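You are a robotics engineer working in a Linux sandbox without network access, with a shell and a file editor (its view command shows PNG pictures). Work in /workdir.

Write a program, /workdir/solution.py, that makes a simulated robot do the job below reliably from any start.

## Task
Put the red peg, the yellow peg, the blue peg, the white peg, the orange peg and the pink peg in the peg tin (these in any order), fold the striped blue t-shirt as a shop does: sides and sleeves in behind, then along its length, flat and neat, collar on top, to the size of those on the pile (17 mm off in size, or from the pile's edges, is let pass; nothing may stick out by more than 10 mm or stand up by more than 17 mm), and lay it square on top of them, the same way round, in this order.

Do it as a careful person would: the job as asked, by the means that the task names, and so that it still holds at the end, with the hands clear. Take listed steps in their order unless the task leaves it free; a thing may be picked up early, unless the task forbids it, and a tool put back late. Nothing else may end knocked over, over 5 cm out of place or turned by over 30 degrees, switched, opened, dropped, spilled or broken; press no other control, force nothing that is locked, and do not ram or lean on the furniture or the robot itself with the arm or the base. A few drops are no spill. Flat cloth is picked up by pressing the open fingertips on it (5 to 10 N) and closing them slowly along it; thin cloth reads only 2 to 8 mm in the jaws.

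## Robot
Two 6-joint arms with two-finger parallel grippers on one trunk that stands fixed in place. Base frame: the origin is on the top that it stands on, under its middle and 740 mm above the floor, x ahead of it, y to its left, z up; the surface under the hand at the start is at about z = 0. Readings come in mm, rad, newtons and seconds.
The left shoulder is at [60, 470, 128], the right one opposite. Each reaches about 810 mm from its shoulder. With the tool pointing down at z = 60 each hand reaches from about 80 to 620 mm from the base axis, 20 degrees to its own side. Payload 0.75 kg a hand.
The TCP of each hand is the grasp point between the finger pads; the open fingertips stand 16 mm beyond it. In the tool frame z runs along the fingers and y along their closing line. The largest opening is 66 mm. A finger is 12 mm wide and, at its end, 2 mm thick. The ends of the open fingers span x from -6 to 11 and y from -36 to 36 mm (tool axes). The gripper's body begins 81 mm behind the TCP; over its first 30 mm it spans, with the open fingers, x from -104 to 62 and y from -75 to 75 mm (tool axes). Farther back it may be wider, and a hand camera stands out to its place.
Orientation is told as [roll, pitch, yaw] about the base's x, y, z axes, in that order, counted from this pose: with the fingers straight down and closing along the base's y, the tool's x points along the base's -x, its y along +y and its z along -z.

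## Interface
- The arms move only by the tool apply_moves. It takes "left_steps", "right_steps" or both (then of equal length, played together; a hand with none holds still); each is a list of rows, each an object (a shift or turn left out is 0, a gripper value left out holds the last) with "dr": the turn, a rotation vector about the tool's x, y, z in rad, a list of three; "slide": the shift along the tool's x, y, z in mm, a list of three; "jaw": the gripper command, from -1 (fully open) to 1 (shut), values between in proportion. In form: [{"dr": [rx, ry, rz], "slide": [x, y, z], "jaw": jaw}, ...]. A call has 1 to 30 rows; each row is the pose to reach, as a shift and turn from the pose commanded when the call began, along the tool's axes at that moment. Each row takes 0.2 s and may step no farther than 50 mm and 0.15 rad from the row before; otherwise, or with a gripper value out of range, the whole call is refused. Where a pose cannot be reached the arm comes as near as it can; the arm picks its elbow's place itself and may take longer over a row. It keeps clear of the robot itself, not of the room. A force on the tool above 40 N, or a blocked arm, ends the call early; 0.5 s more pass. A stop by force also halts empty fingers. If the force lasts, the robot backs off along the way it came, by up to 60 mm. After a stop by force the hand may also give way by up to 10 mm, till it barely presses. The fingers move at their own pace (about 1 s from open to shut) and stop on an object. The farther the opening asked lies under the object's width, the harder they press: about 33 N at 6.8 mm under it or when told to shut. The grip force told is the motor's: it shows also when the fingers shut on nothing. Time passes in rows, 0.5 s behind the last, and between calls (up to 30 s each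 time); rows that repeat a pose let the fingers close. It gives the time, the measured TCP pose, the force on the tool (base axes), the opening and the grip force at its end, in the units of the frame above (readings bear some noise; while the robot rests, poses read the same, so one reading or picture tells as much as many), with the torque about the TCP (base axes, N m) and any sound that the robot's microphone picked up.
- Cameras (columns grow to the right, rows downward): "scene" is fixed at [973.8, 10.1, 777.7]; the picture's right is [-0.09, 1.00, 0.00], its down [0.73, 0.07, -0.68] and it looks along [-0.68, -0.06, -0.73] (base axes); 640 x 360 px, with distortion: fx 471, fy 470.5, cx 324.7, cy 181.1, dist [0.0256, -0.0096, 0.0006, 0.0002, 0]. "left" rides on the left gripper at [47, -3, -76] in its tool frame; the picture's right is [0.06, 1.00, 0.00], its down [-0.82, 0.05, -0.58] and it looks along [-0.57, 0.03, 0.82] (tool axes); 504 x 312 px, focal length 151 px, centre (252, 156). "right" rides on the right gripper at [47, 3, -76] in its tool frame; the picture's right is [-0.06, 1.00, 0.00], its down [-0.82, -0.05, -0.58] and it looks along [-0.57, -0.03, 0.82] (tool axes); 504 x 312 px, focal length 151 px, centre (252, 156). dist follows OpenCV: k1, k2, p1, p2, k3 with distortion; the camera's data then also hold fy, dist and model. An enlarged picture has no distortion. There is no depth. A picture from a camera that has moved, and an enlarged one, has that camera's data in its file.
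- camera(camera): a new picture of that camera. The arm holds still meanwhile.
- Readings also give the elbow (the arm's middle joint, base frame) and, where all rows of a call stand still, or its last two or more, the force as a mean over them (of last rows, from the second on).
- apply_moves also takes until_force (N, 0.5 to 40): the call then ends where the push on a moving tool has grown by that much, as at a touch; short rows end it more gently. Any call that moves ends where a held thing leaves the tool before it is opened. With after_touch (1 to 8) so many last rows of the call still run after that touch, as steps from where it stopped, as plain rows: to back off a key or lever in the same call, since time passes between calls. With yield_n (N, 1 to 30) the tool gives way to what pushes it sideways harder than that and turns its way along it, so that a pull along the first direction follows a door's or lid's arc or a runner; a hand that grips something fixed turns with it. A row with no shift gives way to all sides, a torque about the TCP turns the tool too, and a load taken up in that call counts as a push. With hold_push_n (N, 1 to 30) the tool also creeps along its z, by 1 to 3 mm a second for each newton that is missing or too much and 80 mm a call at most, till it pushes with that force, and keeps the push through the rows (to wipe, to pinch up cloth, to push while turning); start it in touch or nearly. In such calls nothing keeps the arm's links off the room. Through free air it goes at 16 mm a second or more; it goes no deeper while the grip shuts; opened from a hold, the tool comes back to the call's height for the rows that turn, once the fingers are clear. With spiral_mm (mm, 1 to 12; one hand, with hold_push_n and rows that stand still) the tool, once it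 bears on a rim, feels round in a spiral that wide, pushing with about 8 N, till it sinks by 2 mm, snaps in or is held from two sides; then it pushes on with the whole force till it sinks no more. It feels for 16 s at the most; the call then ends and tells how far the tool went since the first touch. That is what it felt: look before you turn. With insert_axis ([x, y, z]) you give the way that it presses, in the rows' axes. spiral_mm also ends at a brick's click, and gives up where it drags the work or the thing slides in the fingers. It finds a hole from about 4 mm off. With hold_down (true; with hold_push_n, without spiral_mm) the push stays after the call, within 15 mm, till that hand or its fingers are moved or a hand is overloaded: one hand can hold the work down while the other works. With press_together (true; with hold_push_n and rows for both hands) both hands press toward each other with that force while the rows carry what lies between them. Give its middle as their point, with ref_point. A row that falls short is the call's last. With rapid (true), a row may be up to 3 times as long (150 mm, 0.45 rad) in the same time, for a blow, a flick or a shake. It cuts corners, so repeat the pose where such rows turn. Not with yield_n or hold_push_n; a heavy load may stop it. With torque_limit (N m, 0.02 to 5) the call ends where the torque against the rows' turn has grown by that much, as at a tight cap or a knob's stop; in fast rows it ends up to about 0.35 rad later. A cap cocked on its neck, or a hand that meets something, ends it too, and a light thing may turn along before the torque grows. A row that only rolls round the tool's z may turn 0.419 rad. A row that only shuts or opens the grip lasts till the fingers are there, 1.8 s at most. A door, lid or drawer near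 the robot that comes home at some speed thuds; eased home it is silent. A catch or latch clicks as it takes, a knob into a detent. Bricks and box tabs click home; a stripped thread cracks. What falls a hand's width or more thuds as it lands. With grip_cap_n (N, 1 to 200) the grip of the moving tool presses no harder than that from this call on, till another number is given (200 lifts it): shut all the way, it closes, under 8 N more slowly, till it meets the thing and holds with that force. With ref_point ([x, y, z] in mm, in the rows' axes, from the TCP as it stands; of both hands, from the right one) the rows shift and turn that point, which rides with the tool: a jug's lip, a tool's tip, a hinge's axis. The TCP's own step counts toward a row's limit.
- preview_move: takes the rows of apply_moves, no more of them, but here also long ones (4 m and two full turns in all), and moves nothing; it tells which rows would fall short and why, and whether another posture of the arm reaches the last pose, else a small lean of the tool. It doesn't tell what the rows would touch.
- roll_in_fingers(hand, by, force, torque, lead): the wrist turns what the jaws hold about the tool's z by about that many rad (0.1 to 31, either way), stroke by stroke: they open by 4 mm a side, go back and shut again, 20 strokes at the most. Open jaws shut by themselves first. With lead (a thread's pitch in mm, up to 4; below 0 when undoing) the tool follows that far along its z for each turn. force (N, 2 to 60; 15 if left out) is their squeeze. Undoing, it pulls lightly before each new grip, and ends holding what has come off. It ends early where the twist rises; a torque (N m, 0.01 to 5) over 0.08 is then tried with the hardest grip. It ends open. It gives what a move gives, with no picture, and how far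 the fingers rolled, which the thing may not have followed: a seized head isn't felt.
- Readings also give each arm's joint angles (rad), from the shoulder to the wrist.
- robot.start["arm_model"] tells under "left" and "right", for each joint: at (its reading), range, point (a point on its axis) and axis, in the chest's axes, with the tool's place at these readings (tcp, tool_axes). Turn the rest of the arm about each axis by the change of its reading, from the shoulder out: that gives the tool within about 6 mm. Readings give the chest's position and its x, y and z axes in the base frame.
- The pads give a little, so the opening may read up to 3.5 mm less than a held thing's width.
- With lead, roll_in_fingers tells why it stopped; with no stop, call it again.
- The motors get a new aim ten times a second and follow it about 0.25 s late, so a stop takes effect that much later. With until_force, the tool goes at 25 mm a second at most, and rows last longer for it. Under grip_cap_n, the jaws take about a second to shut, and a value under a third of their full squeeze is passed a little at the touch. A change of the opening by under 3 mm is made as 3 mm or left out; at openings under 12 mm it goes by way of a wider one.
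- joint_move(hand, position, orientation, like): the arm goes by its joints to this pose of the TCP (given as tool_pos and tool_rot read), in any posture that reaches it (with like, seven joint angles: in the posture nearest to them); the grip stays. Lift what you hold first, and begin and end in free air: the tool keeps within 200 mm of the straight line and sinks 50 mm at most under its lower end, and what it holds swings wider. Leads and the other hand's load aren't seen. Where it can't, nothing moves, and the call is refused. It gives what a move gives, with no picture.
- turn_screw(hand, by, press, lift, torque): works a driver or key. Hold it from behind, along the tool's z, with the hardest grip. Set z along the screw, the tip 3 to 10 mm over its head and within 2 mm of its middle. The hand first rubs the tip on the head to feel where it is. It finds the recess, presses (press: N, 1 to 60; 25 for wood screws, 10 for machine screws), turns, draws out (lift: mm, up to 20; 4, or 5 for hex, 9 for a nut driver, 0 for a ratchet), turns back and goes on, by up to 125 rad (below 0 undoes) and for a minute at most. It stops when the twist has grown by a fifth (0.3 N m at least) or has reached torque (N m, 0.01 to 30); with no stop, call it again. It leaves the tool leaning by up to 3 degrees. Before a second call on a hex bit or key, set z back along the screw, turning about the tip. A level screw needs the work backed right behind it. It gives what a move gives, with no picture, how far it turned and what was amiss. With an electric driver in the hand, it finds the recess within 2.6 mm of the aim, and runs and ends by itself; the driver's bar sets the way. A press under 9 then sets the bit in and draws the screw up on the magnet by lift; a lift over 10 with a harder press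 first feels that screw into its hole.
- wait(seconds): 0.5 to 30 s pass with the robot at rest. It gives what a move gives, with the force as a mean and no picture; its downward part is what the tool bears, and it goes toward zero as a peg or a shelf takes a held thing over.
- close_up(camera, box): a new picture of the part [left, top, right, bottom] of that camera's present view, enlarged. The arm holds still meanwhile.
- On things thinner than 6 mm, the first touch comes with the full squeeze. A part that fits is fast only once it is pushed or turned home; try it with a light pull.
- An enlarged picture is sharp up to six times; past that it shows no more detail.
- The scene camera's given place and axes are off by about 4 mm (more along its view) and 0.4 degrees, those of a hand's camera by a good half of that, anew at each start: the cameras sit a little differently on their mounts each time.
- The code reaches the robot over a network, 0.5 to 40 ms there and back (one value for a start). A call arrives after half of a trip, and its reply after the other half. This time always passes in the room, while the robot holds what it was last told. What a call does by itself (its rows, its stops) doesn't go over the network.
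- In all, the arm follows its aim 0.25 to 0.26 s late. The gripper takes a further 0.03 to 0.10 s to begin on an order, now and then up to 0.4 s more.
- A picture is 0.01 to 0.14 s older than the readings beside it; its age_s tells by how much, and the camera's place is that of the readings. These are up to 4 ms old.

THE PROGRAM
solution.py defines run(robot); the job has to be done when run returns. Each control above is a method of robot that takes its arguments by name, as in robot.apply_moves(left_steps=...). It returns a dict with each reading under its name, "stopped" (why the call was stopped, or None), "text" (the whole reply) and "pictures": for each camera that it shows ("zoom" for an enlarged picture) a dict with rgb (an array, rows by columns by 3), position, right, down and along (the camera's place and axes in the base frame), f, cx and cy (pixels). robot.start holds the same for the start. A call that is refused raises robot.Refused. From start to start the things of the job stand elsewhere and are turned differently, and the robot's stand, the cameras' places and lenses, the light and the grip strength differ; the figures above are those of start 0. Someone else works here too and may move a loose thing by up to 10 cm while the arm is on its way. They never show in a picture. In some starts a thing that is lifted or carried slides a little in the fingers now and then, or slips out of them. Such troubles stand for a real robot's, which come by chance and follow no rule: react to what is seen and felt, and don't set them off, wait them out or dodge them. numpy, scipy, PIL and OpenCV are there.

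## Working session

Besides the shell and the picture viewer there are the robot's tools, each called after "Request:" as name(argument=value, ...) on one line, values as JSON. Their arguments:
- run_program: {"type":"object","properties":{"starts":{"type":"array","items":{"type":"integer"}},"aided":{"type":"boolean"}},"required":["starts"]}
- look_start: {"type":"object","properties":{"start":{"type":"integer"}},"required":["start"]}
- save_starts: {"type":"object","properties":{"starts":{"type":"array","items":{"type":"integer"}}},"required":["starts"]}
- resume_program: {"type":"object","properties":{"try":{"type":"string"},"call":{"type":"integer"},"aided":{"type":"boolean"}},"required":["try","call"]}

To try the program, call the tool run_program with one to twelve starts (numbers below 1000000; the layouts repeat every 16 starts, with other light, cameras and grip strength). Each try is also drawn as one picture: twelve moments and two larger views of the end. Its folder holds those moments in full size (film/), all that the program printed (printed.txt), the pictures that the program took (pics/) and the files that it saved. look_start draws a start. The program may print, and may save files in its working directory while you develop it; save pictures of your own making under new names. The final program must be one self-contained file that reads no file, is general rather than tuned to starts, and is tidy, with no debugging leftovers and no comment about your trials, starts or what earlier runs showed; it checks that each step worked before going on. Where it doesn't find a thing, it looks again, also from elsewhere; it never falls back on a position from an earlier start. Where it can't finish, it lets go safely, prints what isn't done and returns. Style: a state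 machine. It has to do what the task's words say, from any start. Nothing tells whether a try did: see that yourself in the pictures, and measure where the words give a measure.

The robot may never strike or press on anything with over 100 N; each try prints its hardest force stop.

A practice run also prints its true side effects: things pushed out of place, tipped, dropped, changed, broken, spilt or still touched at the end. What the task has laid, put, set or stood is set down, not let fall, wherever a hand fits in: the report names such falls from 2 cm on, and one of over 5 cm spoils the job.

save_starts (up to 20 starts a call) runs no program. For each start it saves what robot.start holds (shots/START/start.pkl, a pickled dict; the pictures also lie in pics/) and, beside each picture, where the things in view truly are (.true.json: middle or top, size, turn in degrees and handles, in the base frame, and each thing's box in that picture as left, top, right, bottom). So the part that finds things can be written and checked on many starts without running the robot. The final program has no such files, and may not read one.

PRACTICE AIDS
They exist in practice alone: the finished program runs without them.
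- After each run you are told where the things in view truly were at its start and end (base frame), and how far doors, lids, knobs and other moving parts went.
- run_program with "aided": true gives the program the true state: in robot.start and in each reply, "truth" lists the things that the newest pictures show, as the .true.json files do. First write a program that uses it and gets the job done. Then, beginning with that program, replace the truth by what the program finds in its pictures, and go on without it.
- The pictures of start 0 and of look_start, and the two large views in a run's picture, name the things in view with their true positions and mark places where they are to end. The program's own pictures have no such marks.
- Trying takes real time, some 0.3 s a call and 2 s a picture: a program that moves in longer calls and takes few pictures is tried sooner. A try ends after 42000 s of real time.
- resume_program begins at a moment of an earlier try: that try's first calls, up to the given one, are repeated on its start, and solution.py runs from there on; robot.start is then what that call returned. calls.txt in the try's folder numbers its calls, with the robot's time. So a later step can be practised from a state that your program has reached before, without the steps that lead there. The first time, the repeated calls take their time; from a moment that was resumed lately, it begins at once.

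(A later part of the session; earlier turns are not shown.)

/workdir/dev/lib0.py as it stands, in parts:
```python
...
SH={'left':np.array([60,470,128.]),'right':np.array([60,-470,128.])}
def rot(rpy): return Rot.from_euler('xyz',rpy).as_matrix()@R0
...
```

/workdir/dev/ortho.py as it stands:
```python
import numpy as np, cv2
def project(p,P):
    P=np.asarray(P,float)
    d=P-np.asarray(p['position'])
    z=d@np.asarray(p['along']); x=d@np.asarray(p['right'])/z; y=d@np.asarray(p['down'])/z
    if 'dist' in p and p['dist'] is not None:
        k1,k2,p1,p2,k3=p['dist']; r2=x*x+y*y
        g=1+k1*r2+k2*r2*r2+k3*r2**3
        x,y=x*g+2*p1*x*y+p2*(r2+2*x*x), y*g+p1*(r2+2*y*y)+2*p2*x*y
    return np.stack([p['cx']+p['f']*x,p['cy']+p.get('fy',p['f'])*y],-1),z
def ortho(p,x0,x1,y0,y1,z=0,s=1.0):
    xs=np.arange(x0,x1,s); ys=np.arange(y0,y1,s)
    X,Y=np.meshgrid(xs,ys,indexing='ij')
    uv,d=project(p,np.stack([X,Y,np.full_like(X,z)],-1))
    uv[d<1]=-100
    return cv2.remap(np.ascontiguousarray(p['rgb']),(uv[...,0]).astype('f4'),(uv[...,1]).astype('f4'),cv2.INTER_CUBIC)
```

View /workdir/dev/m.png

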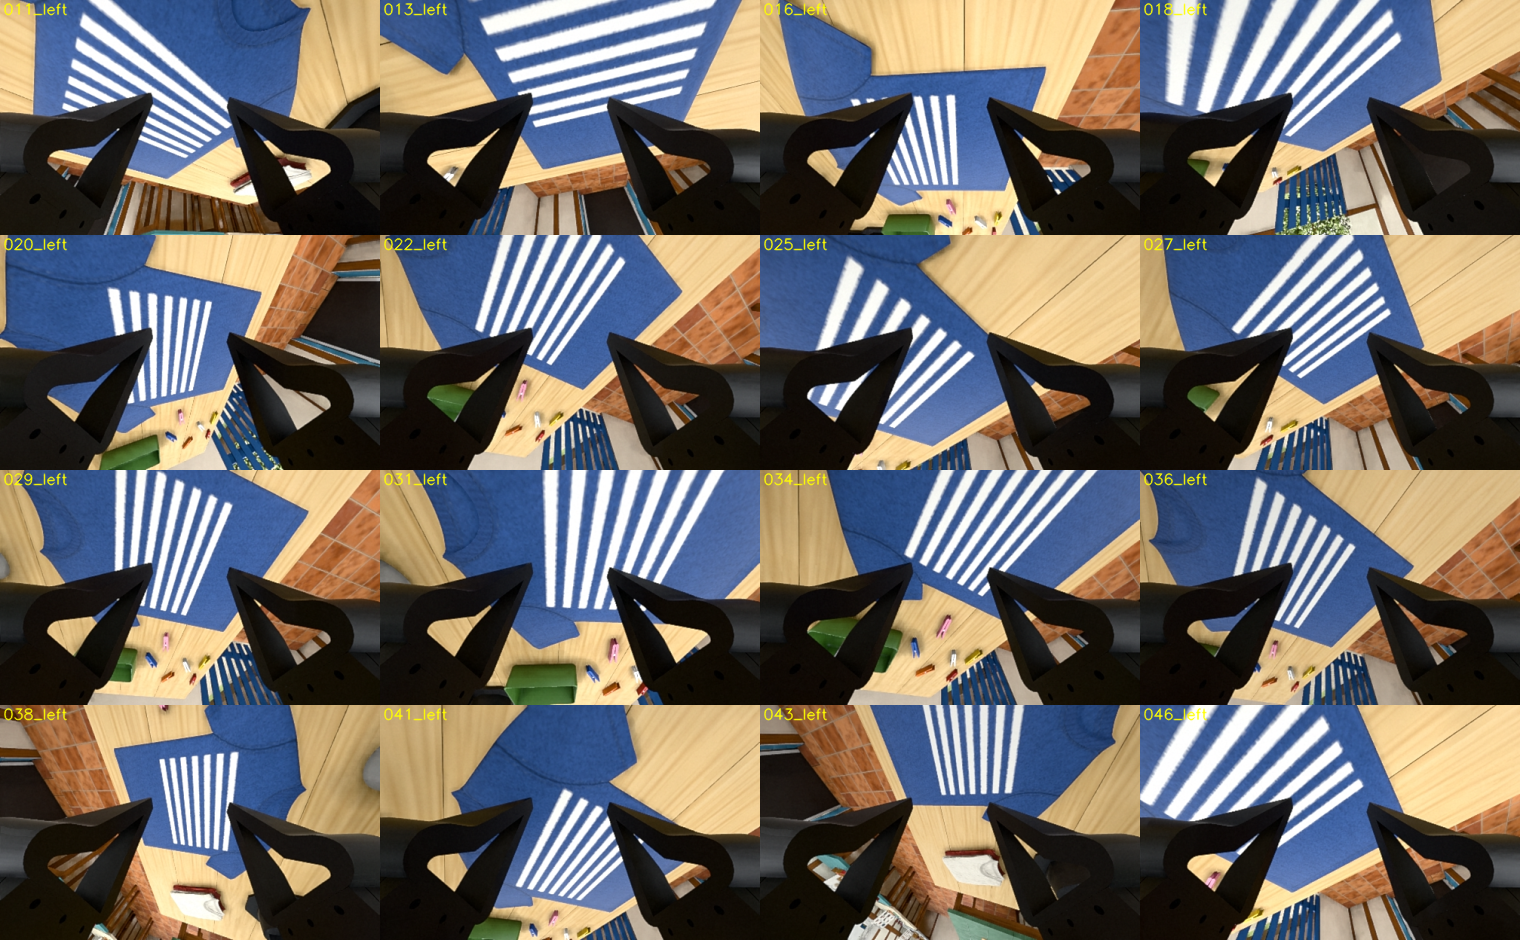

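```bash
cd /workdir; cat > dev/reg.py <<'E'
import numpy as np, cv2
from scipy.spatial.transform import Rotation as Rot
from ortho import project
def axes(p): return np.stack([p['right'],p['down'],p['along']],1)
def with_pose(p,pos,A):
    q=dict(p); q['position']=pos; q['right'],q['down'],q['along']=A.T; return q
def feats(rgb):
    f=rgb.astype('f4'); s=f.sum(2)+30
    c=(f[...,2]-f[...,0])/s
    # blue fraction, roughly linear in the mix
    blue=np.clip((c-0.02)/0.16,0,1)
    wood=np.clip((-c-0.05)/0.05,0,1)
    return np.dstack([blue,wood]).astype('f4')
def finger_mask(shape):
    m=np.ones(shape[:2],'f4')
    poly=np.array([[208,116],[208,150],[160,312],[0,312],[0,145],[70,140],[130,138]])
    cv2.fillPoly(m,[poly],0); q=poly.copy(); q[:,0]=504-q[:,0]; cv2.fillPoly(m,[q],0)
    return cv2.erode(m,np.ones((7,7)))
class Grid:
    def __init__(s,x0,x1,y0,y1,step,z):
        s.step=step;s.x0=x0;s.y0=y0
        X,Y=np.meshgrid(np.arange(x0,x1,step),np.arange(y0,y1,step),indexing='ij')
        s.P=np.stack([X,Y,np.full(X.shape,float(z))],-1)
    def warp(s,pic,img,valid=None):
        uv,d=project(pic,s.P); uv[d<10]=-99; uv=np.clip(uv,-99,9999).astype('f4')
        if valid is None: valid=np.ones(img.shape[:2],'f4')
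        return cv2.remap(img,uv[...,0],uv[...,1],cv2.INTER_LINEAR),cv2.remap(valid,uv[...,0],uv[...,1],cv2.INTER_LINEAR)>0.99
def align(pic,F,valid,grid,ref,refok,sched=(20,20,20,20,12,12,12,6,6,6,3,3,3,2,2,2,2)):
    pos=np.array(pic['position'],float); A=axes(pic); pos0=pos.copy(); A0=A.copy()
    for sg in sched:
        q=with_pose(pic,pos,A)
        W,ok=grid.warp(q,F,valid)
        d=grid.P-pos; dist=np.linalg.norm(d,axis=2)
        ok&=refok&(-d[...,2]/dist>0.3)
        w=ok.astype('f4'); k=sg/grid.step
        bl=lambda a:cv2.GaussianBlur(a,(0,0),k)
        wb=bl(w)+1e-6
        a=bl(W*w[...,None])/wb[...,None]; b=bl(ref*w[...,None])/wb[...,None]
        m=(a+b)/2
        gx=np.gradient(m,axis=0)/grid.step; gy=np.gradient(m,axis=1)/grid.step
        sel=ok&(wb>0.7)&((gx**2+gy**2).sum(2)>1e-6)
        D=d[sel]; n=len(D)
        # motion of the ray's table point under a change of pose
        J=np.zeros((n,3,6)); J[:,:,:3]=np.eye(3)
        for i in range(3): J[:,:,3+i]=np.cross(np.eye(3)[i],D)
        J=J[:,:2]-D[:,:2,None]/D[:,2:,None]*J[:,2:]
        G=gx[sel][:,:,None]*J[:,None,0]+gy[sel][:,:,None]*J[:,None,1]
        r=(a-b)[sel]
        wt=((-D[:,2]/dist[sel])*(250/np.maximum(dist[sel],200)))[:,None]**2/(1+(r/0.25)**2)
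        G=G.reshape(-1,6); r=r.ravel(); wt=wt.ravel()
        H=G.T@(G*wt[:,None]); gvec=G.T@(r*wt)
        lam=np.diag([1/15**2]*3+[1/0.08**2]*3)*0.01*k*k*4
        e=np.r_[pos-pos0,Rot.from_matrix(A@A0.T).as_rotvec()]
        x=np.linalg.solve(H+lam,gvec-lam@e)
        pos=pos+x[:3]; A=Rot.from_rotvec(x[3:]).as_matrix()@A
    return pos,A,H,float(np.sqrt((r*r*wt).sum()/wt.sum())),np.abs(x)
E
cat > dev/cal1.py <<'E'
import pickle,sys,numpy as np,cv2,time
from reg import *
np.set_printoptions(precision=1,suppress=True,linewidth=200)
for st in (12,28,7,15):
    D=pickle.load(open(f'/workdir/runs/006_start{st}/data.pkl','rb'))
    sh=[t for t in D['start']['truth'] if 'striped' in t['name']][0]; cx,cy,_=sh['centre']
    grid=Grid(cx-260,cx+262,cy-300,cy+300,2.0,3)
    acc=0;n=0
    for t in D['tiles']:
        W,ok=grid.warp(t,feats(t['rgb'])); acc=acc+W*ok[...,None]; n=n+ok
    W,ok=grid.warp(D['scene'],feats(D['scene']['rgb'])); acc=acc+0.01*W*ok[...,None]; n=n+0.01*ok
    ref=(acc/np.maximum(n,1e-6)[...,None]).astype('f4')
    b=(ref[...,0]>0.5).astype('u1'); b=cv2.morphologyEx(b,cv2.MORPH_CLOSE,np.ones((11,11)))
    _,lab,stt,_=cv2.connectedComponentsWithStats(b); b=(lab==1+np.argmax(stt[1:,4])).astype('u1')
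    refok=(cv2.dilate(b,np.ones((25,25)))>0)&(n>0)
    c=grid.P[b>0].mean(0); print('start',st,'area centre',c,'true',sh['centre'],'hem',grid.P[b>0][:,0].max())
    out=[]
    for h,p,R,r,pic in D['views']:
        t=time.time()
        pos,A,H,res,x=align(pic,feats(pic['rgb']),finger_mask(pic['rgb'].shape),grid,ref,refok)
        dR=Rot.from_matrix(A@axes(pic).T)
        tcp=pos+dR.apply(np.array(r[h+'_tool_pos'])-pic['position'])
        out.append((h,r,pic['position'],axes(pic),pos,A,H,res,p,R))
        if st==12: print(h[0],np.array(r[h+'_joint angles'])[[0,1,3,4,5,6]],'dcam',pos-pic['position'],'dtcp',tcp-r[h+'_tool_pos'],'rot',np.degrees(dR.as_rotvec()),'res %.3f %.1f %.1fs'%(res,x[:3].max(),time.time()-t))
    pickle.dump((out,D['start']['arm_model']),open(f'cal{st}.pkl','wb'))
E
cd dev; python3 cal1.py; python3 -c "
import pickle,numpy as np
from lib0 import *
np.set_printoptions(precision=2,suppress=True,linewidth=200)
for i in range(0,16,3):
    d=pickle.load(open(f'../shots/{i}/start.pkl','rb'))
    for h in SH:
        p=d['pictures'][h];R=rot(d[h+'_tool_rot']);print(i,h,p['f'],p['cx'],p['cy'],R.T@(p['position']-d[h+'_tool_pos']),R.T@p['along'],R.T@p['right'],'dist' in p)
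"
```

```text
start 12 area centre [337.9  98.1   3. ] true [334.0, 100.0, 2.0] hem 564.0
l [1.1 0.3 1.6 0.  1.3 1.8] dcam [-1.1 -1.6 -7.2] dtcp [ 1.8  3.6 -3.3] rot [ 4.1 -2.3 -0.1] res 0.033 0.0 0.3s
l [1.  0.7 1.  0.  1.5 0.7] dcam [-2.2 -6.  -4.4] dtcp [ 0.5  1.2 -3.3] rot [ 4.9 -2.   0.9] res 0.029 0.0 0.3s
l [ 0.5  0.3  1.6  0.   1.3 -1.1] dcam [ 0.2 -0.6  1.3] dtcp [ 0.3  5.  -1.8] rot [ 4.1 -0.   0. ] res 0.034 0.0 0.3s
l [ 0.9  0.2  1.8 -0.2  0.9  0.1] dcam [-0.8 -0.  -2.6] dtcp [ 0.6  3.5 -3.8] rot [ 3.5 -1.4  0. ] res 0.024 0.0 0.3s
l [ 1.  -0.   1.9 -0.3  1.2 -0.4] dcam [-0.   0.8  0.2] dtcp [ 3.5  5.1 -0.5] rot [ 3.1 -2.4  0.6] res 0.037 0.0 0.3s
l [ 0.9  0.5  1.1 -0.   1.6 -0.2] dcam [-2.8 -1.6  0.1] dtcp [ 0.2  4.7 -1.6] rot [ 4.1 -1.7  1.2] res 0.024 0.0 0.3s
l [ 0.7  0.2  1.8 -0.   1.1 -0.2] dcam [-0.7  0.3 -0.5] dtcp [-0.4  5.4 -2.5] rot [ 4.  -0.4 -0.6] res 0.027 0.0 0.4s
l [0.9 0.3 1.4 0.  1.5 0.2] dcam [-2.3 -1.1 -1.4] dtcp [ 0.5  5.1 -2.1] rot [ 4.3 -1.9  0.6] res 0.023 0.0 0.4s
l [ 0.8  0.4  1.3 -0.   1.5 -0.5] dcam [-1.7 -0.4  1. ] dtcp [ 0.8  5.3 -1.5] rot [ 4.  -1.4  0.8] res 0.024 0.0 0.4s
l [ 1.1  0.4  1.4  0.   1.3 -0.4] dcam [-0.6 -1.  -1.1] dtcp [ 2.5  4.1 -3.7] rot [ 3.7 -2.2  0. ] res 0.023 0.0 0.3s
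l [ 1.1  0.6  1.  -0.   1.6  0. ] dcam [-3.1 -2.5 -2.5] dtcp [ 1.3  3.2 -3.6] rot [ 3.8 -2.7  1.1] res 0.025 0.0 0.3s
l [ 0.7  0.3  1.5  0.   1.4 -0.4] dcam [-1.3 -0.5  0.7] dtcp [ 0.3  5.4 -1.5] rot [ 4.2 -0.9  0.5] res 0.025 0.0 0.3s
l [ 1.2  0.3  1.2 -0.2  1.3  2.6] dcam [-0.8 -7.6 -8.7] dtcp [ 1.4 -1.4 -5.3] rot [ 3.9 -2.3  1.6] res 0.044 0.0 0.3s
l [ 0.9 -0.   2.1  0.   1.1 -0.2] dcam [-0.3  1.9 -2.1] dtcp [ 1.8  6.9 -3.9] rot [ 3.8 -1.8 -0.6] res 0.043 0.0 0.3s
l [ 1.  -0.   1.7 -0.2  1.3  2.4] dcam [ 0.4 -3.3 -6.3] dtcp [ 1.7  2.4 -2.4] rot [ 3.9 -1.9  1.4] res 0.031 0.0 0.3s
l [0.7 0.4 1.5 0.  1.3 0. ] dcam [-1.6 -1.  -0.5] dtcp [-0.3  4.9 -1.8] rot [ 4.4 -0.9  0.1] res 0.021 0.0 0.3s
r [1.  0.5 1.3 0.3 1.2 1.7] dcam [-2.9 -5.1  6. ] dtcp [-5.4  1.1  4.9] rot [ 4.3  1.6 -0.9] res 0.024 0.0 0.3s
r [ 1.1  0.4  1.7  0.6  0.5 -0.4] dcam [-2.6 -3.6  1.7] dtcp [ 1.2 -3.6  5.1] rot [ 2.7  0.9 -3.1] res 0.039 0.0 0.3s
r [1.2 0.7 0.9 0.1 1.3 1. ] dcam [-8.1 -2.2  1.7] dtcp [-11.3   2.3   1.8] rot [3.4 2.4 0.5] res 0.045 0.0 0.3s
r [0.5 0.5 1.  0.7 1.4 2.2] dcam [ -0.7 -12.1  13.5] dtcp [ 0.5 -3.8 14.5] rot [ 5.4 -0.6 -0.8] res 0.062 0.0 0.3s
r [ 0.9  0.5  1.4  0.6  0.8 -0.1] dcam [-2.5 -4.8  4.1] dtcp [-0.3 -3.5  8.6] rot [ 4.   0.5 -2.1] res 0.030 0.0 0.3s
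r [ 0.7 -0.1  2.1  0.5  0.5 -0.9] dcam [-2.4 -4.6 -0.9] dtcp [ 1.  -4.5  3.9] rot [ 3.6  0.  -2.6] res 0.069 0.0 0.3s
r [ 0.5  0.   1.8  0.7  1.2 -1.4] dcam [-3.1 -2.8  3.2] dtcp [ 0.8 -0.3 10.1] rot [ 4.7 -0.7 -2.4] res 0.076 0.0 0.4s
r [1.1 0.2 1.5 0.2 0.8 2.6] dcam [-1.6 -8.5  5.3] dtcp [-3.6 -2.9  6. ] rot [ 3.7  1.4 -0.8] res 0.040 0.0 0.3s
r [1.1 0.6 0.9 0.  1.6 0.9] dcam [-7.9 -3.7  1.3] dtcp [-11.9   1.7  -0.6] rot [3.6 2.9 0.7] res 0.035 0.0 0.3s
r [ 1.1  0.5  0.9 -0.   1.8 -0.6] dcam [-10.6  -7.   -5.2] dtcp [-15.1  -1.7  -1.7] rot [4.1 2.4 1.7] res 0.046 0.0 0.3s
r [ 1.2  0.2  1.8 -0.   0.8 -0.4] dcam [-8.8 -4.  -5.3] dtcp [-9.1 -1.1 -2. ] rot [ 3.1  1.8 -1.2] res 0.053 0.0 0.3s
r [ 1.   0.3  1.5  0.3  1.1 -0.3] dcam [-7.3 -2.6 -0.9] dtcp [-7.4  1.5  3.7] rot [ 4.2  1.5 -1.3] res 0.051 0.0 0.3s
r [ 1.2  0.2  1.5 -0.   1.1 -0.6] dcam [-10.5  -5.4  -6. ] dtcp [-12.4  -1.9  -2.1] rot [ 3.5  2.2 -0.2] res 0.039 0.0 0.3s
r [0.8 0.6 0.9 0.3 1.5 0.1] dcam [-6.8 -5.1  2.4] dtcp [-8.5  0.5  6.2] rot [4.8 1.1 0.5] res 0.037 0.0 0.3s
r [0.8 0.1 1.7 0.5 0.8 1.3] dcam [-3.3 -6.1  7.2] dtcp [-2.7 -1.8  8.8] rot [ 4.2  0.2 -1.8] res 0.043 0.0 0.3s
r [1.2 0.6 1.2 0.3 0.7 1.2] dcam [-0.9 -3.2  5.2] dtcp [-1.6 -1.2  5.8] rot [ 3.1  1.6 -1.5] res 0.044 0.0 0.3s
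start 28 area centre [320.2  86.4   3. ] true [334.0, 100.0, 2.0] hem 556.0
start 7 area centre [386.7 101.8   3. ] true [384.0, 100.0, 2.0] hem 612.0
start 15 area centre [333.4 154.6   3. ] true [334.0, 150.0, 2.0] hem 560.0
0 left 150.6 252.0 156.0 [ 46.48  -3.47 -75.95] [-0.57  0.04  0.82] [ 0.06  1.   -0.  ] False
0 right 150.6 252.0 156.0 [ 46.45   3.13 -75.62] [-0.57 -0.03  0.82] [-0.06  1.   -0.  ] False
3 left 150.6 252.0 156.0 [ 47.69  -2.56 -75.89] [-0.57  0.03  0.82] [0.06 1.   0.  ] False
3 right 150.6 252.0 156.0 [ 47.45   1.98 -75.28] [-0.58 -0.03  0.82] [-0.06  1.   -0.  ] False
6 left 150.6 252.0 156.0 [ 47.47  -3.93 -76.01] [-0.57  0.04  0.82] [ 0.06  1.   -0.  ] False
6 right 150.6 252.0 156.0 [ 45.98   2.21 -75.36] [-0.57 -0.03  0.82] [-0.06  1.   -0.  ] False
9 left 150.6 252.0 156.0 [ 46.84  -2.22 -76.02] [-0.57  0.03  0.82] [0.06 1.   0.  ] False
9 right 150.6 252.0 156.0 [ 47.6    3.43 -75.39] [-0.58 -0.04  0.82] [-0.06  1.    0.  ] False
12 left 150.6 252.0 156.0 [ 47.82  -2.05 -76.42] [-0.57  0.03  0.82] [0.06 1.   0.  ] False
12 right 150.6 252.0 156.0 [ 47.65   2.06 -75.37] [-0.57 -0.03  0.82] [-0.06  1.   -0.  ] False
15 left 150.6 252.0 156.0 [ 47.28  -2.17 -75.8 ] [-0.58  0.03  0.82] [0.06 1.   0.  ] False
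15 right 150.6 252.0 156.0 [ 47.4    2.57 -75.27] [-0.58 -0.04  0.82] [-0.06  1.    0.  ] False
```

```bash
cd /workdir/dev; cat > kin.py <<'E'
import numpy as np
from scipy.spatial.transform import Rotation as Rot
IDX=[0,1,3,4,5,6]
def chain(m,q):
    "axes, points, tcp, R in base frame"
    R=np.eye(3);t=np.zeros(3);ax=[];pt=[]
    for i in IDX:
        a=np.array(m['axis'][i]);a=a/np.linalg.norm(a);p=np.array(m['point'][i])
        ax.append(R@a);pt.append(R@p+t+[0,0,128])
        Ri=Rot.from_rotvec(a*(q[i]-m['at'][i])).as_matrix()
        t=t+R@(p-Ri@p);R=R@Ri
    return np.array(ax),np.array(pt),R@m['tcp']+t+[0,0,128],R@np.array(m['tool_axes']).T
E
cat > cal2.py <<'E'
import pickle,numpy as np
from kin import *
from lib0 import rot
np.set_printoptions(precision=2,suppress=True,linewidth=200)
def cols(h,r,am,c,model):
    ax,pt,tcp,R=chain(am[h],r[h+'_joint angles'])
    R=rot(r[h+'_tool_rot']); tcp=np.array(r[h+'_tool_pos'])
    J=np.concatenate([np.cross(ax,c-pt),ax],1).T*np.radians(1)
    out=[]
    if 'j' in model: out.append(J)
    if 'c' in model: out.append(np.vstack([R,np.zeros((3,3))])); out.append(np.vstack([np.zeros((3,3)),R])*np.radians(1))
    if 'b' in model: out.append(np.vstack([np.eye(3),np.zeros((3,3))]))
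    if 'B' in model: out.append(np.concatenate([np.cross(np.eye(3),c-[350,100,0]),np.eye(3)],1).T*np.radians(1))
    if 'g' in model:
        com=[None,(pt[1]+pt[2])/2,(pt[2]+pt[4])/2,pt[4]+90*R[:,2]]
        tau=np.zeros(6)
        for mass,cm,last in((0.8,com[1],1),(0.9,com[2],2),(0.9,com[3],4)):
            for i in range(1,last+1): tau[i]+=ax[i]@np.cross(cm-pt[i],[0,0,-9.81*mass])/1000
        out.append((J*tau)[:,1:5])
    return np.hstack(out)
for model in ('j','jc','jcb','jg','jcg','jcbg','cbB','jcbBg'):
  print('==',model)
  for st in (12,7,15):
    out,am=pickle.load(open(f'cal{st}.pkl','rb'))
    for h in('left','right'):
        As=[];bs=[]
        for hh,r,p0,A0,pos,A,H,res,_,_ in out:
            if hh!=h or res>0.08: continue
            As.append(cols(h,r,am,p0,model)); bs.append(np.r_[pos-p0,Rot.from_matrix(A@A0.T).as_rotvec()])
        w=np.array([1,1,1,170,170,170]);As=np.array(As);bs=np.array(bs)
        M=(As*w[:,None]).reshape(-1,As.shape[2]);y=(bs*w).ravel()
        x=np.linalg.solve(M.T@M+0.1*np.eye(M.shape[1]),M.T@y)
        e=bs-As@x
        print(st,h[0],len(bs),'rms mm %.1f deg %.2f'%(np.sqrt((e[:,:3]**2).mean()),np.degrees(np.sqrt((e[:,3:]**2).mean()))),x if model in('j','jg','jcbg','jcbBg') else '')
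E
python3 cal2.py
```

```text
== j
12 l 16 rms mm 1.6 deg 0.25 [ 1.28  1.07 -0.88 -3.98  2.1   2.47]
12 r 16 rms mm 3.1 deg 0.35 [-0.61 -2.15  3.42  4.41 -3.39 -1.73]
7 l 12 rms mm 2.4 deg 0.26 [-0.86 -1.61  1.82  2.79 -0.89 -0.24]
7 r 15 rms mm 1.1 deg 0.26 [-0.39 -0.42  0.65  2.06 -0.11  0.96]
15 l 15 rms mm 2.5 deg 0.36 [ 1.2  -1.34  2.17 -1.17 -1.54  1.65]
15 r 8 rms mm 1.6 deg 0.48 [ 2.14  0.14 -1.22 -2.64  0.18 -0.67]
== jc
12 l 16 rms mm 1.5 deg 0.15 
12 r 16 rms mm 3.1 deg 0.32 
7 l 12 rms mm 1.6 deg 0.18 
7 r 15 rms mm 1.0 deg 0.23 
15 l 15 rms mm 2.4 deg 0.33 
15 r 8 rms mm 1.5 deg 0.31 
== jcb
12 l 16 rms mm 1.1 deg 0.15 
12 r 16 rms mm 1.3 deg 0.22 
7 l 12 rms mm 0.7 deg 0.16 
7 r 15 rms mm 0.9 deg 0.18 
15 l 15 rms mm 0.8 deg 0.18 
15 r 8 rms mm 1.3 deg 0.19 
== jg
12 l 16 rms mm 1.5 deg 0.25 [ 1.29  1.6  -0.97 -3.99  2.07  2.49 -0.07  0.02  0.05  1.03]
12 r 16 rms mm 2.9 deg 0.40 [-0.61 -3.08  2.08  4.61 -3.12 -1.75  0.11  0.35  0.91 -1.66]
7 l 12 rms mm 2.2 deg 0.30 [-0.87 -2.13  6.3   2.81 -0.85 -0.24  0.07 -1.12  1.33 -0.98]
7 r 15 rms mm 1.1 deg 0.26 [-0.39 -0.41  1.03  2.06 -0.06  0.95 -0.   -0.09 -0.2  -0.3 ]
15 l 15 rms mm 2.2 deg 0.35 [ 1.19 -2.06  1.04 -1.11 -1.61  1.61  0.11  0.31  1.62  0.45]
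15 r 8 rms mm 1.4 deg 0.47 [ 2.14 -0.85  0.66 -2.64  0.21 -0.61  0.12 -0.47  0.72  0.31]
== jcg
12 l 16 rms mm 1.4 deg 0.18 
12 r 16 rms mm 2.8 deg 0.39 
7 l 12 rms mm 1.4 deg 0.20 
7 r 15 rms mm 1.0 deg 0.23 
15 l 15 rms mm 2.2 deg 0.31 
15 r 8 rms mm 1.3 deg 0.31 
== jcbg
12 l 16 rms mm 1.1 deg 0.14 [ 1.13  0.08 -0.03 -3.88  2.06  1.36  2.17 -0.31 -1.21 -0.18 -0.36 -0.96  3.09 -6.   -2.12  0.01  0.07 -0.2   0.57]
12 r 16 rms mm 1.3 deg 0.20 [ -1.17   0.34  -1.74   4.21  -1.81  -0.39   0.69   0.48   0.6    0.12   0.    -1.47 -10.43  -9.33  -2.96  -0.03   0.3   -1.11  -0.28]
7 l 12 rms mm 0.7 deg 0.14 [-0.93  0.16 -0.35  2.82 -0.3  -0.83 -1.19  2.37 -1.85  0.12 -0.22 -0.75 -6.99  5.49 -0.9  -0.03  0.01 -0.49 -0.85]
7 r 15 rms mm 0.9 deg 0.18 [-0.15  0.25  0.35  2.1   0.43  0.86  0.39  0.76 -0.77 -0.06 -0.31  0.28  1.19 -3.04 -2.05 -0.04 -0.12 -0.52 -0.54]
15 l 15 rms mm 0.8 deg 0.17 [ 1.26 -0.42  0.96 -1.1  -1.26  1.34 -0.43 -0.93  3.19  0.05  0.01 -0.31 -5.55  6.97  0.06  0.02 -0.14  0.43  0.45]
15 r 8 rms mm 1.2 deg 0.20 [ 1.43 -0.36  1.21 -2.34  0.32 -0.94  1.64 -0.22 -4.12 -0.48 -0.19 -0.55 -4.45  5.01 -0.44  0.07 -0.5   0.03 -0.45]
== cbB
12 l 16 rms mm 2.4 deg 0.81 
12 r 16 rms mm 3.9 deg 1.37 
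7 l 12 rms mm 1.9 deg 0.41 
7 r 15 rms mm 1.7 deg 0.44 
15 l 15 rms mm 1.6 deg 0.50 
15 r 8 rms mm 1.8 deg 0.39 
== jcbBg
12 l 16 rms mm 0.9 deg 0.14 [ 0.83  0.51  0.71 -3.29  2.26  1.33  2.12 -0.55 -1.15 -0.17 -0.27 -0.76  4.9  -6.38  0.84 -0.08 -0.8  -0.2   0.01 -0.16 -0.26  0.56]
12 r 16 rms mm 0.8 deg 0.19 [-1.08  0.68 -0.8   5.   -1.4  -0.51  0.53  0.86 -0.1   0.02  0.04 -1.07 -3.8  -7.7   3.96  0.47 -1.33  0.07 -0.02  0.12  0.26 -0.34]
7 l 12 rms mm 0.6 deg 0.13 [-0.42  0.26 -0.18  2.46 -0.08 -0.82 -1.34  2.35 -2.3   0.11 -0.21 -0.73 -4.47  5.68  0.38 -0.53  0.04  0.57 -0.01 -0.06 -0.27 -0.45]
7 r 15 rms mm 0.9 deg 0.17 [-0.4   0.41  0.91  2.17  0.54  0.89  0.44  0.79 -0.76 -0.06 -0.31  0.33 -0.12 -0.37  1.71  0.36 -0.3   0.33 -0.03 -0.24 -0.16 -0.49]
15 l 15 rms mm 0.8 deg 0.17 [ 1.28 -0.34  1.04 -1.14 -1.26  1.36 -0.52 -0.91  3.3   0.03  0.03 -0.29 -5.22  6.4   1.79 -0.2  -0.09  0.03  0.03 -0.15  0.58  0.67]
15 r 8 rms mm 1.2 deg 0.16 [ 1.8   0.01  1.63 -1.97  0.5  -1.26  1.65 -0.24 -4.6  -0.36 -0.19 -0.75  0.84  2.18 -0.01  0.06 -0.23 -0.84  0.06 -0.67  0.04 -0.38]
```

```bash
cd /workdir/dev; cat > sag.py <<'E'
import pickle,numpy as np
from lib0 import *
np.set_printoptions(precision=3,suppress=True,linewidth=200)
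L1,L2,L3=305.9,300.1,200.0
def skeleton(sh,p,R):
    w=p-L3*R[:,2]; d=w-sh; r=np.hypot(*d[:2]); D=min(np.linalg.norm(d),L1+L2-0.5)
    out=np.array([d[0]/r,d[1]/r,0]); up=np.array([0,0,1.]); n=np.cross(up,out)
    a=np.arctan2(d[2],r)+np.arccos((L1*L1+D*D-L2*L2)/(2*L1*D))
    e=sh+L1*(np.cos(a)*out+np.sin(a)*up); f=(w-e)/np.linalg.norm(w-e)
    m=np.cross(f,R[:,2]); m/=np.linalg.norm(m)
    return np.array([up,n,n,f,m,R[:,2]]),np.array([sh,sh,e,w,w,w])
rows=[]
for st in (12,28,7,15):
    D=pickle.load(open(f'/workdir/runs/006_start{st}/data.pkl','rb'))
    for h,p,R,r,pic in D['views']:
        pm=np.array(r[h+'_tool_pos']);Rm=rot(r[h+'_tool_rot'])
        ax,pt=skeleton(SH[h],pm,Rm)
        J=np.concatenate([np.cross(ax,pm-pt),ax],1).T
        e=np.linalg.solve(J,np.r_[pm-p,Rot.from_matrix(Rm@R.T).as_rotvec()])
        tau=J.T@np.r_[np.array(r[h+'_contact_force'])/1000,r[h+'_ft_torque']]
        gt=lambda c,i:ax[i]@np.cross(c-pt[i],[0,0,-1.])/1000
        lev=np.array([ax[1]@np.cross(v,[0,0,-1.])/1000 for v in (pt[2]-pt[1],pt[3]-pt[2],100*Rm[:,2],100*Rm[:,0])])
        rows.append((e,tau,lev,[[ax[i]@np.cross(v,[0,0,-1.])/1000 for v in (100*Rm[:,2],100*Rm[:,0])] for i in (3,4,5)],np.linalg.norm(pt[2]-r[h+'_elbow'])))
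E_=np.array([r[0] for r in rows]);T=np.array([r[1] for r in rows]);Lv=np.array([r[2] for r in rows]);Wv=np.array([r[3] for r in rows])
print('elbow err',np.percentile([r[4] for r in rows],[50,95,100]))
for i in range(6):
    X=[T[:,i]]
    if i==1:X+=list(Lv.T)
    if i==2:X+=list(Lv.T[1:])
    if i>2:X+=list(Wv[:,i-3].T)
    X=np.array(X+[np.ones(len(T))]).T
    c=np.linalg.lstsq(X,E_[:,i],rcond=None)[0]
    print(i,'coef',c*1000,'res mrad %.2f'%(1000*np.std(E_[:,i]-X@c)),'e pct',np.percentile(E_[:,i],[5,25,50,75,95])*1000,'tau',np.percentile(T[:,i],[5,25,50,75,95]))
E
python3 sag.py; python3 -c "
import pickle,numpy as np,cv2
from reg import *
ims=[]
for st in (12,28,7,15):
    D=pickle.load(open(f'/workdir/runs/006_start{st}/data.pkl','rb'))
    s=D['scene']['rgb'];f=feats(s);v=D['views'][4][4]['rgb'];g=feats(v)
    z=lambda f:(np.dstack([f[...,0],f[...,1],0*f[...,0]])*255).astype('u1')
    ims.append(np.hstack([cv2.resize(a,(384,216)) for a in (s[...,::-1],z(f),v[...,::-1],z(g))]))
cv2.imwrite('m.png',np.vstack(ims))"
```

```text
elbow err [0.565 0.953 1.23 ]
0 coef [ 2.037 -0.449] res mrad 4.09 e pct [-6.6   -4.099 -1.307  3.264  5.834] tau [-1.186 -0.375 -0.13   0.283  0.981]
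1 coef [ -2.056  -4.061  -7.094 119.14  -25.205  16.94 ] res mrad 10.35 e pct [ 4.431  7.043 11.459 27.147 35.319] tau [-1.384 -0.024  0.494  1.179  2.384]
2 coef [ 2.783 45.333 17.64  -3.263 -5.753] res mrad 4.10 e pct [-4.61  -0.487  7.772 18.895 24.166] tau [-3.644 -2.931 -0.557  3.864  4.903]
3 coef [  0.581 206.779  -6.398   0.636] res mrad 4.04 e pct [-12.912  -3.767  -0.42    2.407   9.078] tau [-0.409 -0.158 -0.01   0.168  0.492]
4 coef [ -0.495 116.676  -3.423  -0.51 ] res mrad 4.06 e pct [-6.133 -2.012  1.531  4.575  9.21 ] tau [-2.949 -1.817  0.019  2.666  3.736]
5 coef [ 56.521  -0.    -19.315   0.82 ] res mrad 5.30 e pct [-11.53   -6.031   1.593   7.358  12.846] tau [-0.178 -0.102  0.018  0.097  0.151]
```

View /workdir/dev/m.png

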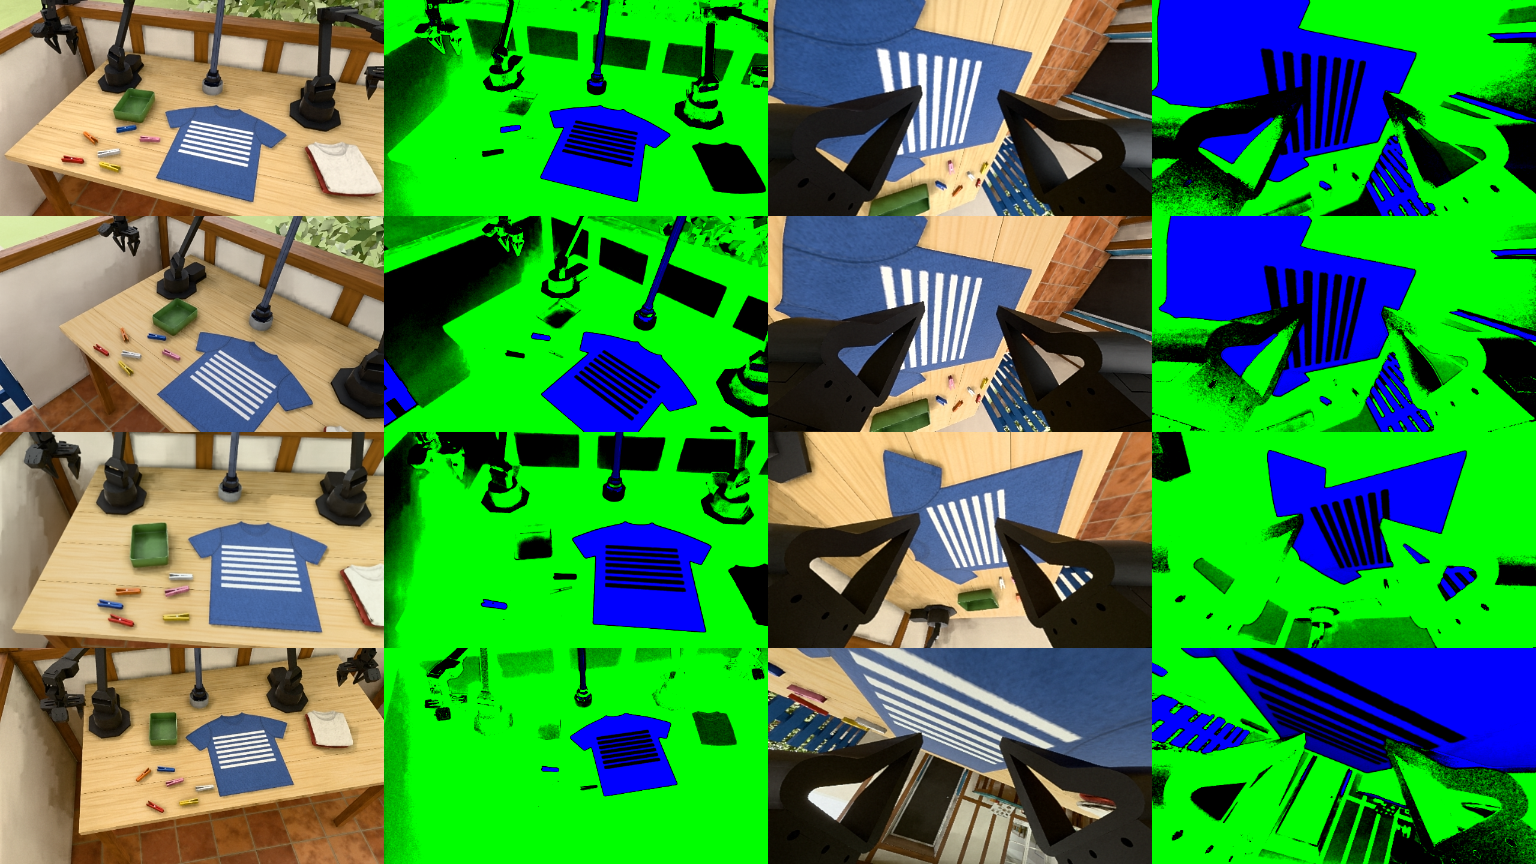

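```bash
cd /workdir/dev; sed -i 's/tau=J.T@np.r_.*/tau=np.array([ax[i]@np.cross(pt[3]-pt[i],r[h+"_contact_force"])\/1000 if i<3 else ax[i]@r[h+"_ft_torque"] for i in range(6)])/' sag.py; python3 sag.py; cat >> sag.py <<'E'
import matplotlib
E
python3 - <<'E'
exec(open('sag.py').read().replace('import matplotlib','').replace('print(','(lambda *a:0)('))
o=np.argsort(Lv[:,0]+Lv[:,1])
for k in o[::5]: print((E_[k]*1000).round(1),T[k].round(2),Lv[k,:3].round(2))
E
```

```text
elbow err [0.565 0.953 1.23 ]
0 coef [ 9.19  -0.622] res mrad 3.05 e pct [-6.6   -4.099 -1.307  3.264  5.834] tau [-0.522 -0.246 -0.032  0.244  0.507]
1 coef [ 6.544 42.43  23.68  45.089 -1.556  1.99 ] res mrad 2.38 e pct [ 4.431  7.043 11.459 27.147 35.319] tau [-1.903 -1.46  -0.963  1.963  2.637]
2 coef [  8.612   6.978  61.899 -13.406   4.511] res mrad 4.10 e pct [-4.61  -0.487  7.772 18.895 24.166] tau [-1.328 -1.13   0.146  1.254  1.471]
3 coef [ 14.376 179.589  -9.067   0.409] res mrad 3.87 e pct [-12.912  -3.767  -0.42    2.407   9.078] tau [-0.137 -0.068 -0.012  0.056  0.149]
4 coef [18.548 80.687 -3.662 -0.55 ] res mrad 3.87 e pct [-6.133 -2.012  1.531  4.575  9.21 ] tau [-0.122 -0.082  0.043  0.117  0.163]
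5 coef [ 56.521  -0.    -19.315   0.82 ] res mrad 5.30 e pct [-11.53   -6.031   1.593   7.358  12.846] tau [-0.178 -0.102  0.018  0.097  0.151]
[-8.1  7.8  4.1 11.7 -3.6 -7.6] [-0.4   0.36 -0.46  0.13 -0.13 -0.12] [-0.17  0.3  -0.  ]
[ 4.8 19.3  0.3  1.5 -4.9 -0.7] [ 0.53  1.51 -1.16  0.15 -0.12  0.13] [0.06 0.22 0.03]
[ 5.  24.8 -5.8 -3.8 11.5 11.8] [ 0.36  1.53 -1.33  0.2   0.17  0.2 ] [0.04 0.26 0.06]
[ 5.9 23.6 -0.6 -6.6 -1.3 -2.4] [ 0.33  1.76 -1.11 -0.08 -0.05 -0.09] [0.05 0.29 0.01]
[  4.2  26.9   1.    1.7   2.8 -13.7] [ 0.15  1.91 -1.22 -0.18  0.1  -0.18] [0.07 0.28 0.06]
[ 4.7  2.4 21.6 -7.8 -8.   4.4] [ 0.48 -1.33  1.35 -0.04 -0.08  0.1 ] [0.07 0.28 0.01]
[ 1.2  6.8  1.1 -7.   8.3  9.4] [ 0.12 -1.12 -0.95 -0.01  0.12  0.05] [0.09 0.29 0.03]
[-5.6 26.6 -1.4  1.4  1.3 -6.1] [-0.03  1.67 -1.22 -0.09  0.05 -0.11] [ 0.12  0.27 -0.  ]
[  3.4  30.9  -8.  -15.8  12.1  15.3] [ 0.25  2.06 -1.26 -0.1   0.12  0.04] [0.1  0.29 0.04]
[-1.  17.9 18.1 -7.4 -1.8 -1.6] [ 0.    1.02  1.53 -0.08 -0.08 -0.1 ] [ 0.11  0.3  -0.  ]
[  6.1  31.   -2.1 -11.5   3.7  12.9] [ 0.31  2.11 -1.49 -0.04  0.12  0.05] [0.12 0.29 0.04]
[ -3.2  33.5  -4.3 -13.2   8.4  23.1] [-0.27  2.39 -1.23  0.17  0.14  0.19] [0.17 0.26 0.06]
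[-3.7 30.7 -0.6 -0.8  0.3 -3.9] [-0.48  2.48 -0.8  -0.09  0.07 -0.1 ] [ 0.15  0.29 -0.  ]
[ 4.1  5.6 21.9 -7.5 -4.8 -2.6] [-0.11 -1.56  1.33 -0.11 -0.06 -0.13] [0.15 0.29 0.02]
[ 0.5  6.9  5.3 -5.4  3.5 10. ] [ 0.24 -0.98 -0.99 -0.04  0.1   0.08] [0.15 0.29 0.03]
[ 4.2 10.7 13.8 -3.6  5.5  4.9] [ 0.17 -1.15  1.44 -0.05 -0.1   0.09] [0.15 0.3  0.03]
[-3.6 10.1 16.1  4.3  9.3  4.7] [-0.16 -1.82  1.32  0.12  0.15  0.09] [0.18 0.29 0.03]
[ 2.8 10.4 12.7 -2.4  4.1  7.6] [ 0.08 -0.92  1.53 -0.08 -0.1   0.1 ] [ 0.18  0.3  -0.  ]
[-5.7  7.8 20.5  4.8 -3.5  9.3] [-0.35 -1.14  1.24  0.06 -0.12  0.07] [ 0.19  0.3  -0.  ]
[-2.3 33.8 -1.4 -1.6  2.   5.6] [-0.03  2.87 -0.42 -0.08 -0.12  0.12] [ 0.19  0.29 -0.  ]
[ 5.8 37.8 -0.9 -3.5  4.2 -7.6] [ 0.23  2.19 -0.96 -0.12  0.   -0.13] [0.2  0.3  0.03]
[ 0.8 10.3 16.5 -5.4  2.1 -7.6] [-0.23 -0.97  1.46 -0.08 -0.06 -0.15] [0.21 0.3  0.02]
[-2.9  9.5  1.7  0.3  5.1  9. ] [-0.27 -1.55 -1.25  0.19  0.11  0.2 ] [0.22 0.3  0.06]
[-5.7 13.  10.6  2.5  4.6  5.3] [-0.14 -1.54  1.1   0.05 -0.08  0.14] [ 0.23  0.3  -0.  ]
[ -6.7   8.8  23.8   3.6  -4.7 -10.8] [-0.2  -1.58  1.11  0.04 -0.08 -0.13] [0.23 0.3  0.03]
[-1.1 14.1 11.3 -0.3  2.3  9.9] [-0.17 -1.29  1.06  0.04 -0.12  0.13] [ 0.25  0.3  -0.  ]
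```

```bash
cd /workdir/dev; cat > tmpl.py <<'E'
import pickle,numpy as np,cv2
from reg import *
ims=[]
for st in (12,7):
    D=pickle.load(open(f'/workdir/runs/006_start{st}/data.pkl','rb'))
    sh=[t for t in D['start']['truth'] if 'striped' in t['name']][0]; cx,cy,_=sh['centre']
    grid=Grid(cx-250,cx+260,cy-290,cy+290,0.5,2.5)
    acc=0;n=0
    for t in D['tiles']:
        W,ok=grid.warp(t,t['rgb'].astype('f4')); acc=acc+W*ok[...,None]; n=n+ok
    im=(acc/np.maximum(n,1e-6)[...,None]).astype('u1'); ims.append(im)
    f=im.astype('f4'); 
    # linear mix threshold
    v=f[...,0]; blue=(v<(np.percentile(v,15)+np.percentile(v,75))/2)&(f[...,2]>f[...,0]-15)&(n>0)
    b=blue.astype('u1')
    cs,hi=cv2.findContours(b,cv2.RETR_CCOMP,cv2.CHAIN_APPROX_NONE)
    k=int(np.argmax([cv2.contourArea(c) for c in cs]))
    tw=lambda c:np.c_[c[:,0,1]*.5-250,c[:,0,0]*.5-290]
    o=tw(cv2.approxPolyDP(cs[k],2.5,True)); 
    full=tw(cs[k]); hem=full[full[:,0]>200]; 
    y0=(np.median(hem[hem[:,1]>160][:,1])+np.median(hem[hem[:,1]<-160][:,1]))/2; x0=np.median(hem[abs(hem[:,1])<100][:,0])
    print(st,'hem',x0,'y0',y0); print((o-[x0,y0]).round(1).tolist())
    for j,c in enumerate(cs):
        if hi[0][j][3]==k and cv2.contourArea(c)>4000:
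            p=tw(c)-[x0,y0]; mid=p[abs(p[:,1])<100]; m=mid[:,0].mean()
            e=p[abs(p[:,0]-m)<3]
            print('stripe %.1f %.1f  %.1f %.1f'%(mid[mid[:,0]<m][:,0].mean()+.25,mid[mid[:,0]>m][:,0].mean()-.25,e[e[:,1]<0][:,1].mean(),e[e[:,1]>0][:,1].mean()))
cv2.imwrite('m.png',cv2.resize(ims[0][...,::-1],None,fx=.7,fy=.7,interpolation=cv2.INTER_AREA))
E
python3 tmpl.py
```

```text
12 hem 230.0 y0 -1.5
[[-348.0, 256.5], [-368.5, 224.5], [-403.5, 160.0], [-439.5, 70.5], [-443.0, 64.5], [-453.5, 54.5], [-443.5, 38.0], [-439.0, 19.5], [-437.5, 1.0], [-439.0, -21.5], [-446.0, -45.5], [-452.0, -52.0], [-453.0, -56.0], [-443.0, -65.0], [-438.5, -73.0], [-405.5, -156.5], [-350.5, -254.0], [-343.5, -260.5], [-338.5, -262.0], [-252.5, -208.0], [-250.5, -203.5], [-263.0, -171.0], [-260.0, -169.0], [-1.0, -167.5], [0.5, -158.0], [-1.5, 167.5], [-262.5, 168.5], [-264.0, 170.5], [-254.0, 194.0], [-251.5, 205.5], [-336.0, 259.0], [-341.0, 261.0]]
stripe -149.9 -135.5  -132.7 132.1
stripe -178.2 -163.5  -133.0 131.8
stripe -206.3 -191.9  -133.0 131.7
stripe -234.8 -220.2  -133.0 131.5
stripe -263.0 -248.2  -133.0 132.2
stripe -291.2 -276.7  -132.9 131.2
stripe -319.5 -304.8  -133.0 131.2
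7 hem 228.0 y0 2.5
[[-345.5, 256.5], [-353.5, 247.0], [-392.5, 177.5], [-408.0, 146.0], [-435.0, 75.0], [-441.0, 63.5], [-451.5, 53.5], [-442.0, 39.0], [-435.5, 8.0], [-437.5, -26.5], [-442.5, -44.0], [-450.5, -56.0], [-441.0, -65.0], [-436.5, -72.5], [-405.5, -150.5], [-384.5, -190.5], [-347.5, -252.5], [-342.5, -257.5], [-335.5, -260.5], [-251.0, -207.5], [-247.5, -203.0], [-261.0, -170.0], [-259.0, -168.5], [-1.0, -166.5], [0.5, -164.0], [-1.5, 166.0], [-259.5, 167.0], [-262.5, 169.5], [-252.0, 196.0], [-250.5, 204.5], [-337.5, 259.0], [-341.0, 259.5]]
stripe -148.9 -134.1  -131.5 132.1
stripe -177.1 -161.8  -131.5 131.6
stripe -205.1 -190.2  -131.5 131.8
stripe -233.5 -218.2  -132.0 131.7
stripe -261.6 -246.2  -132.0 132.1
stripe -289.6 -274.5  -132.0 131.2
stripe -317.8 -302.4  -132.2 131.2
```

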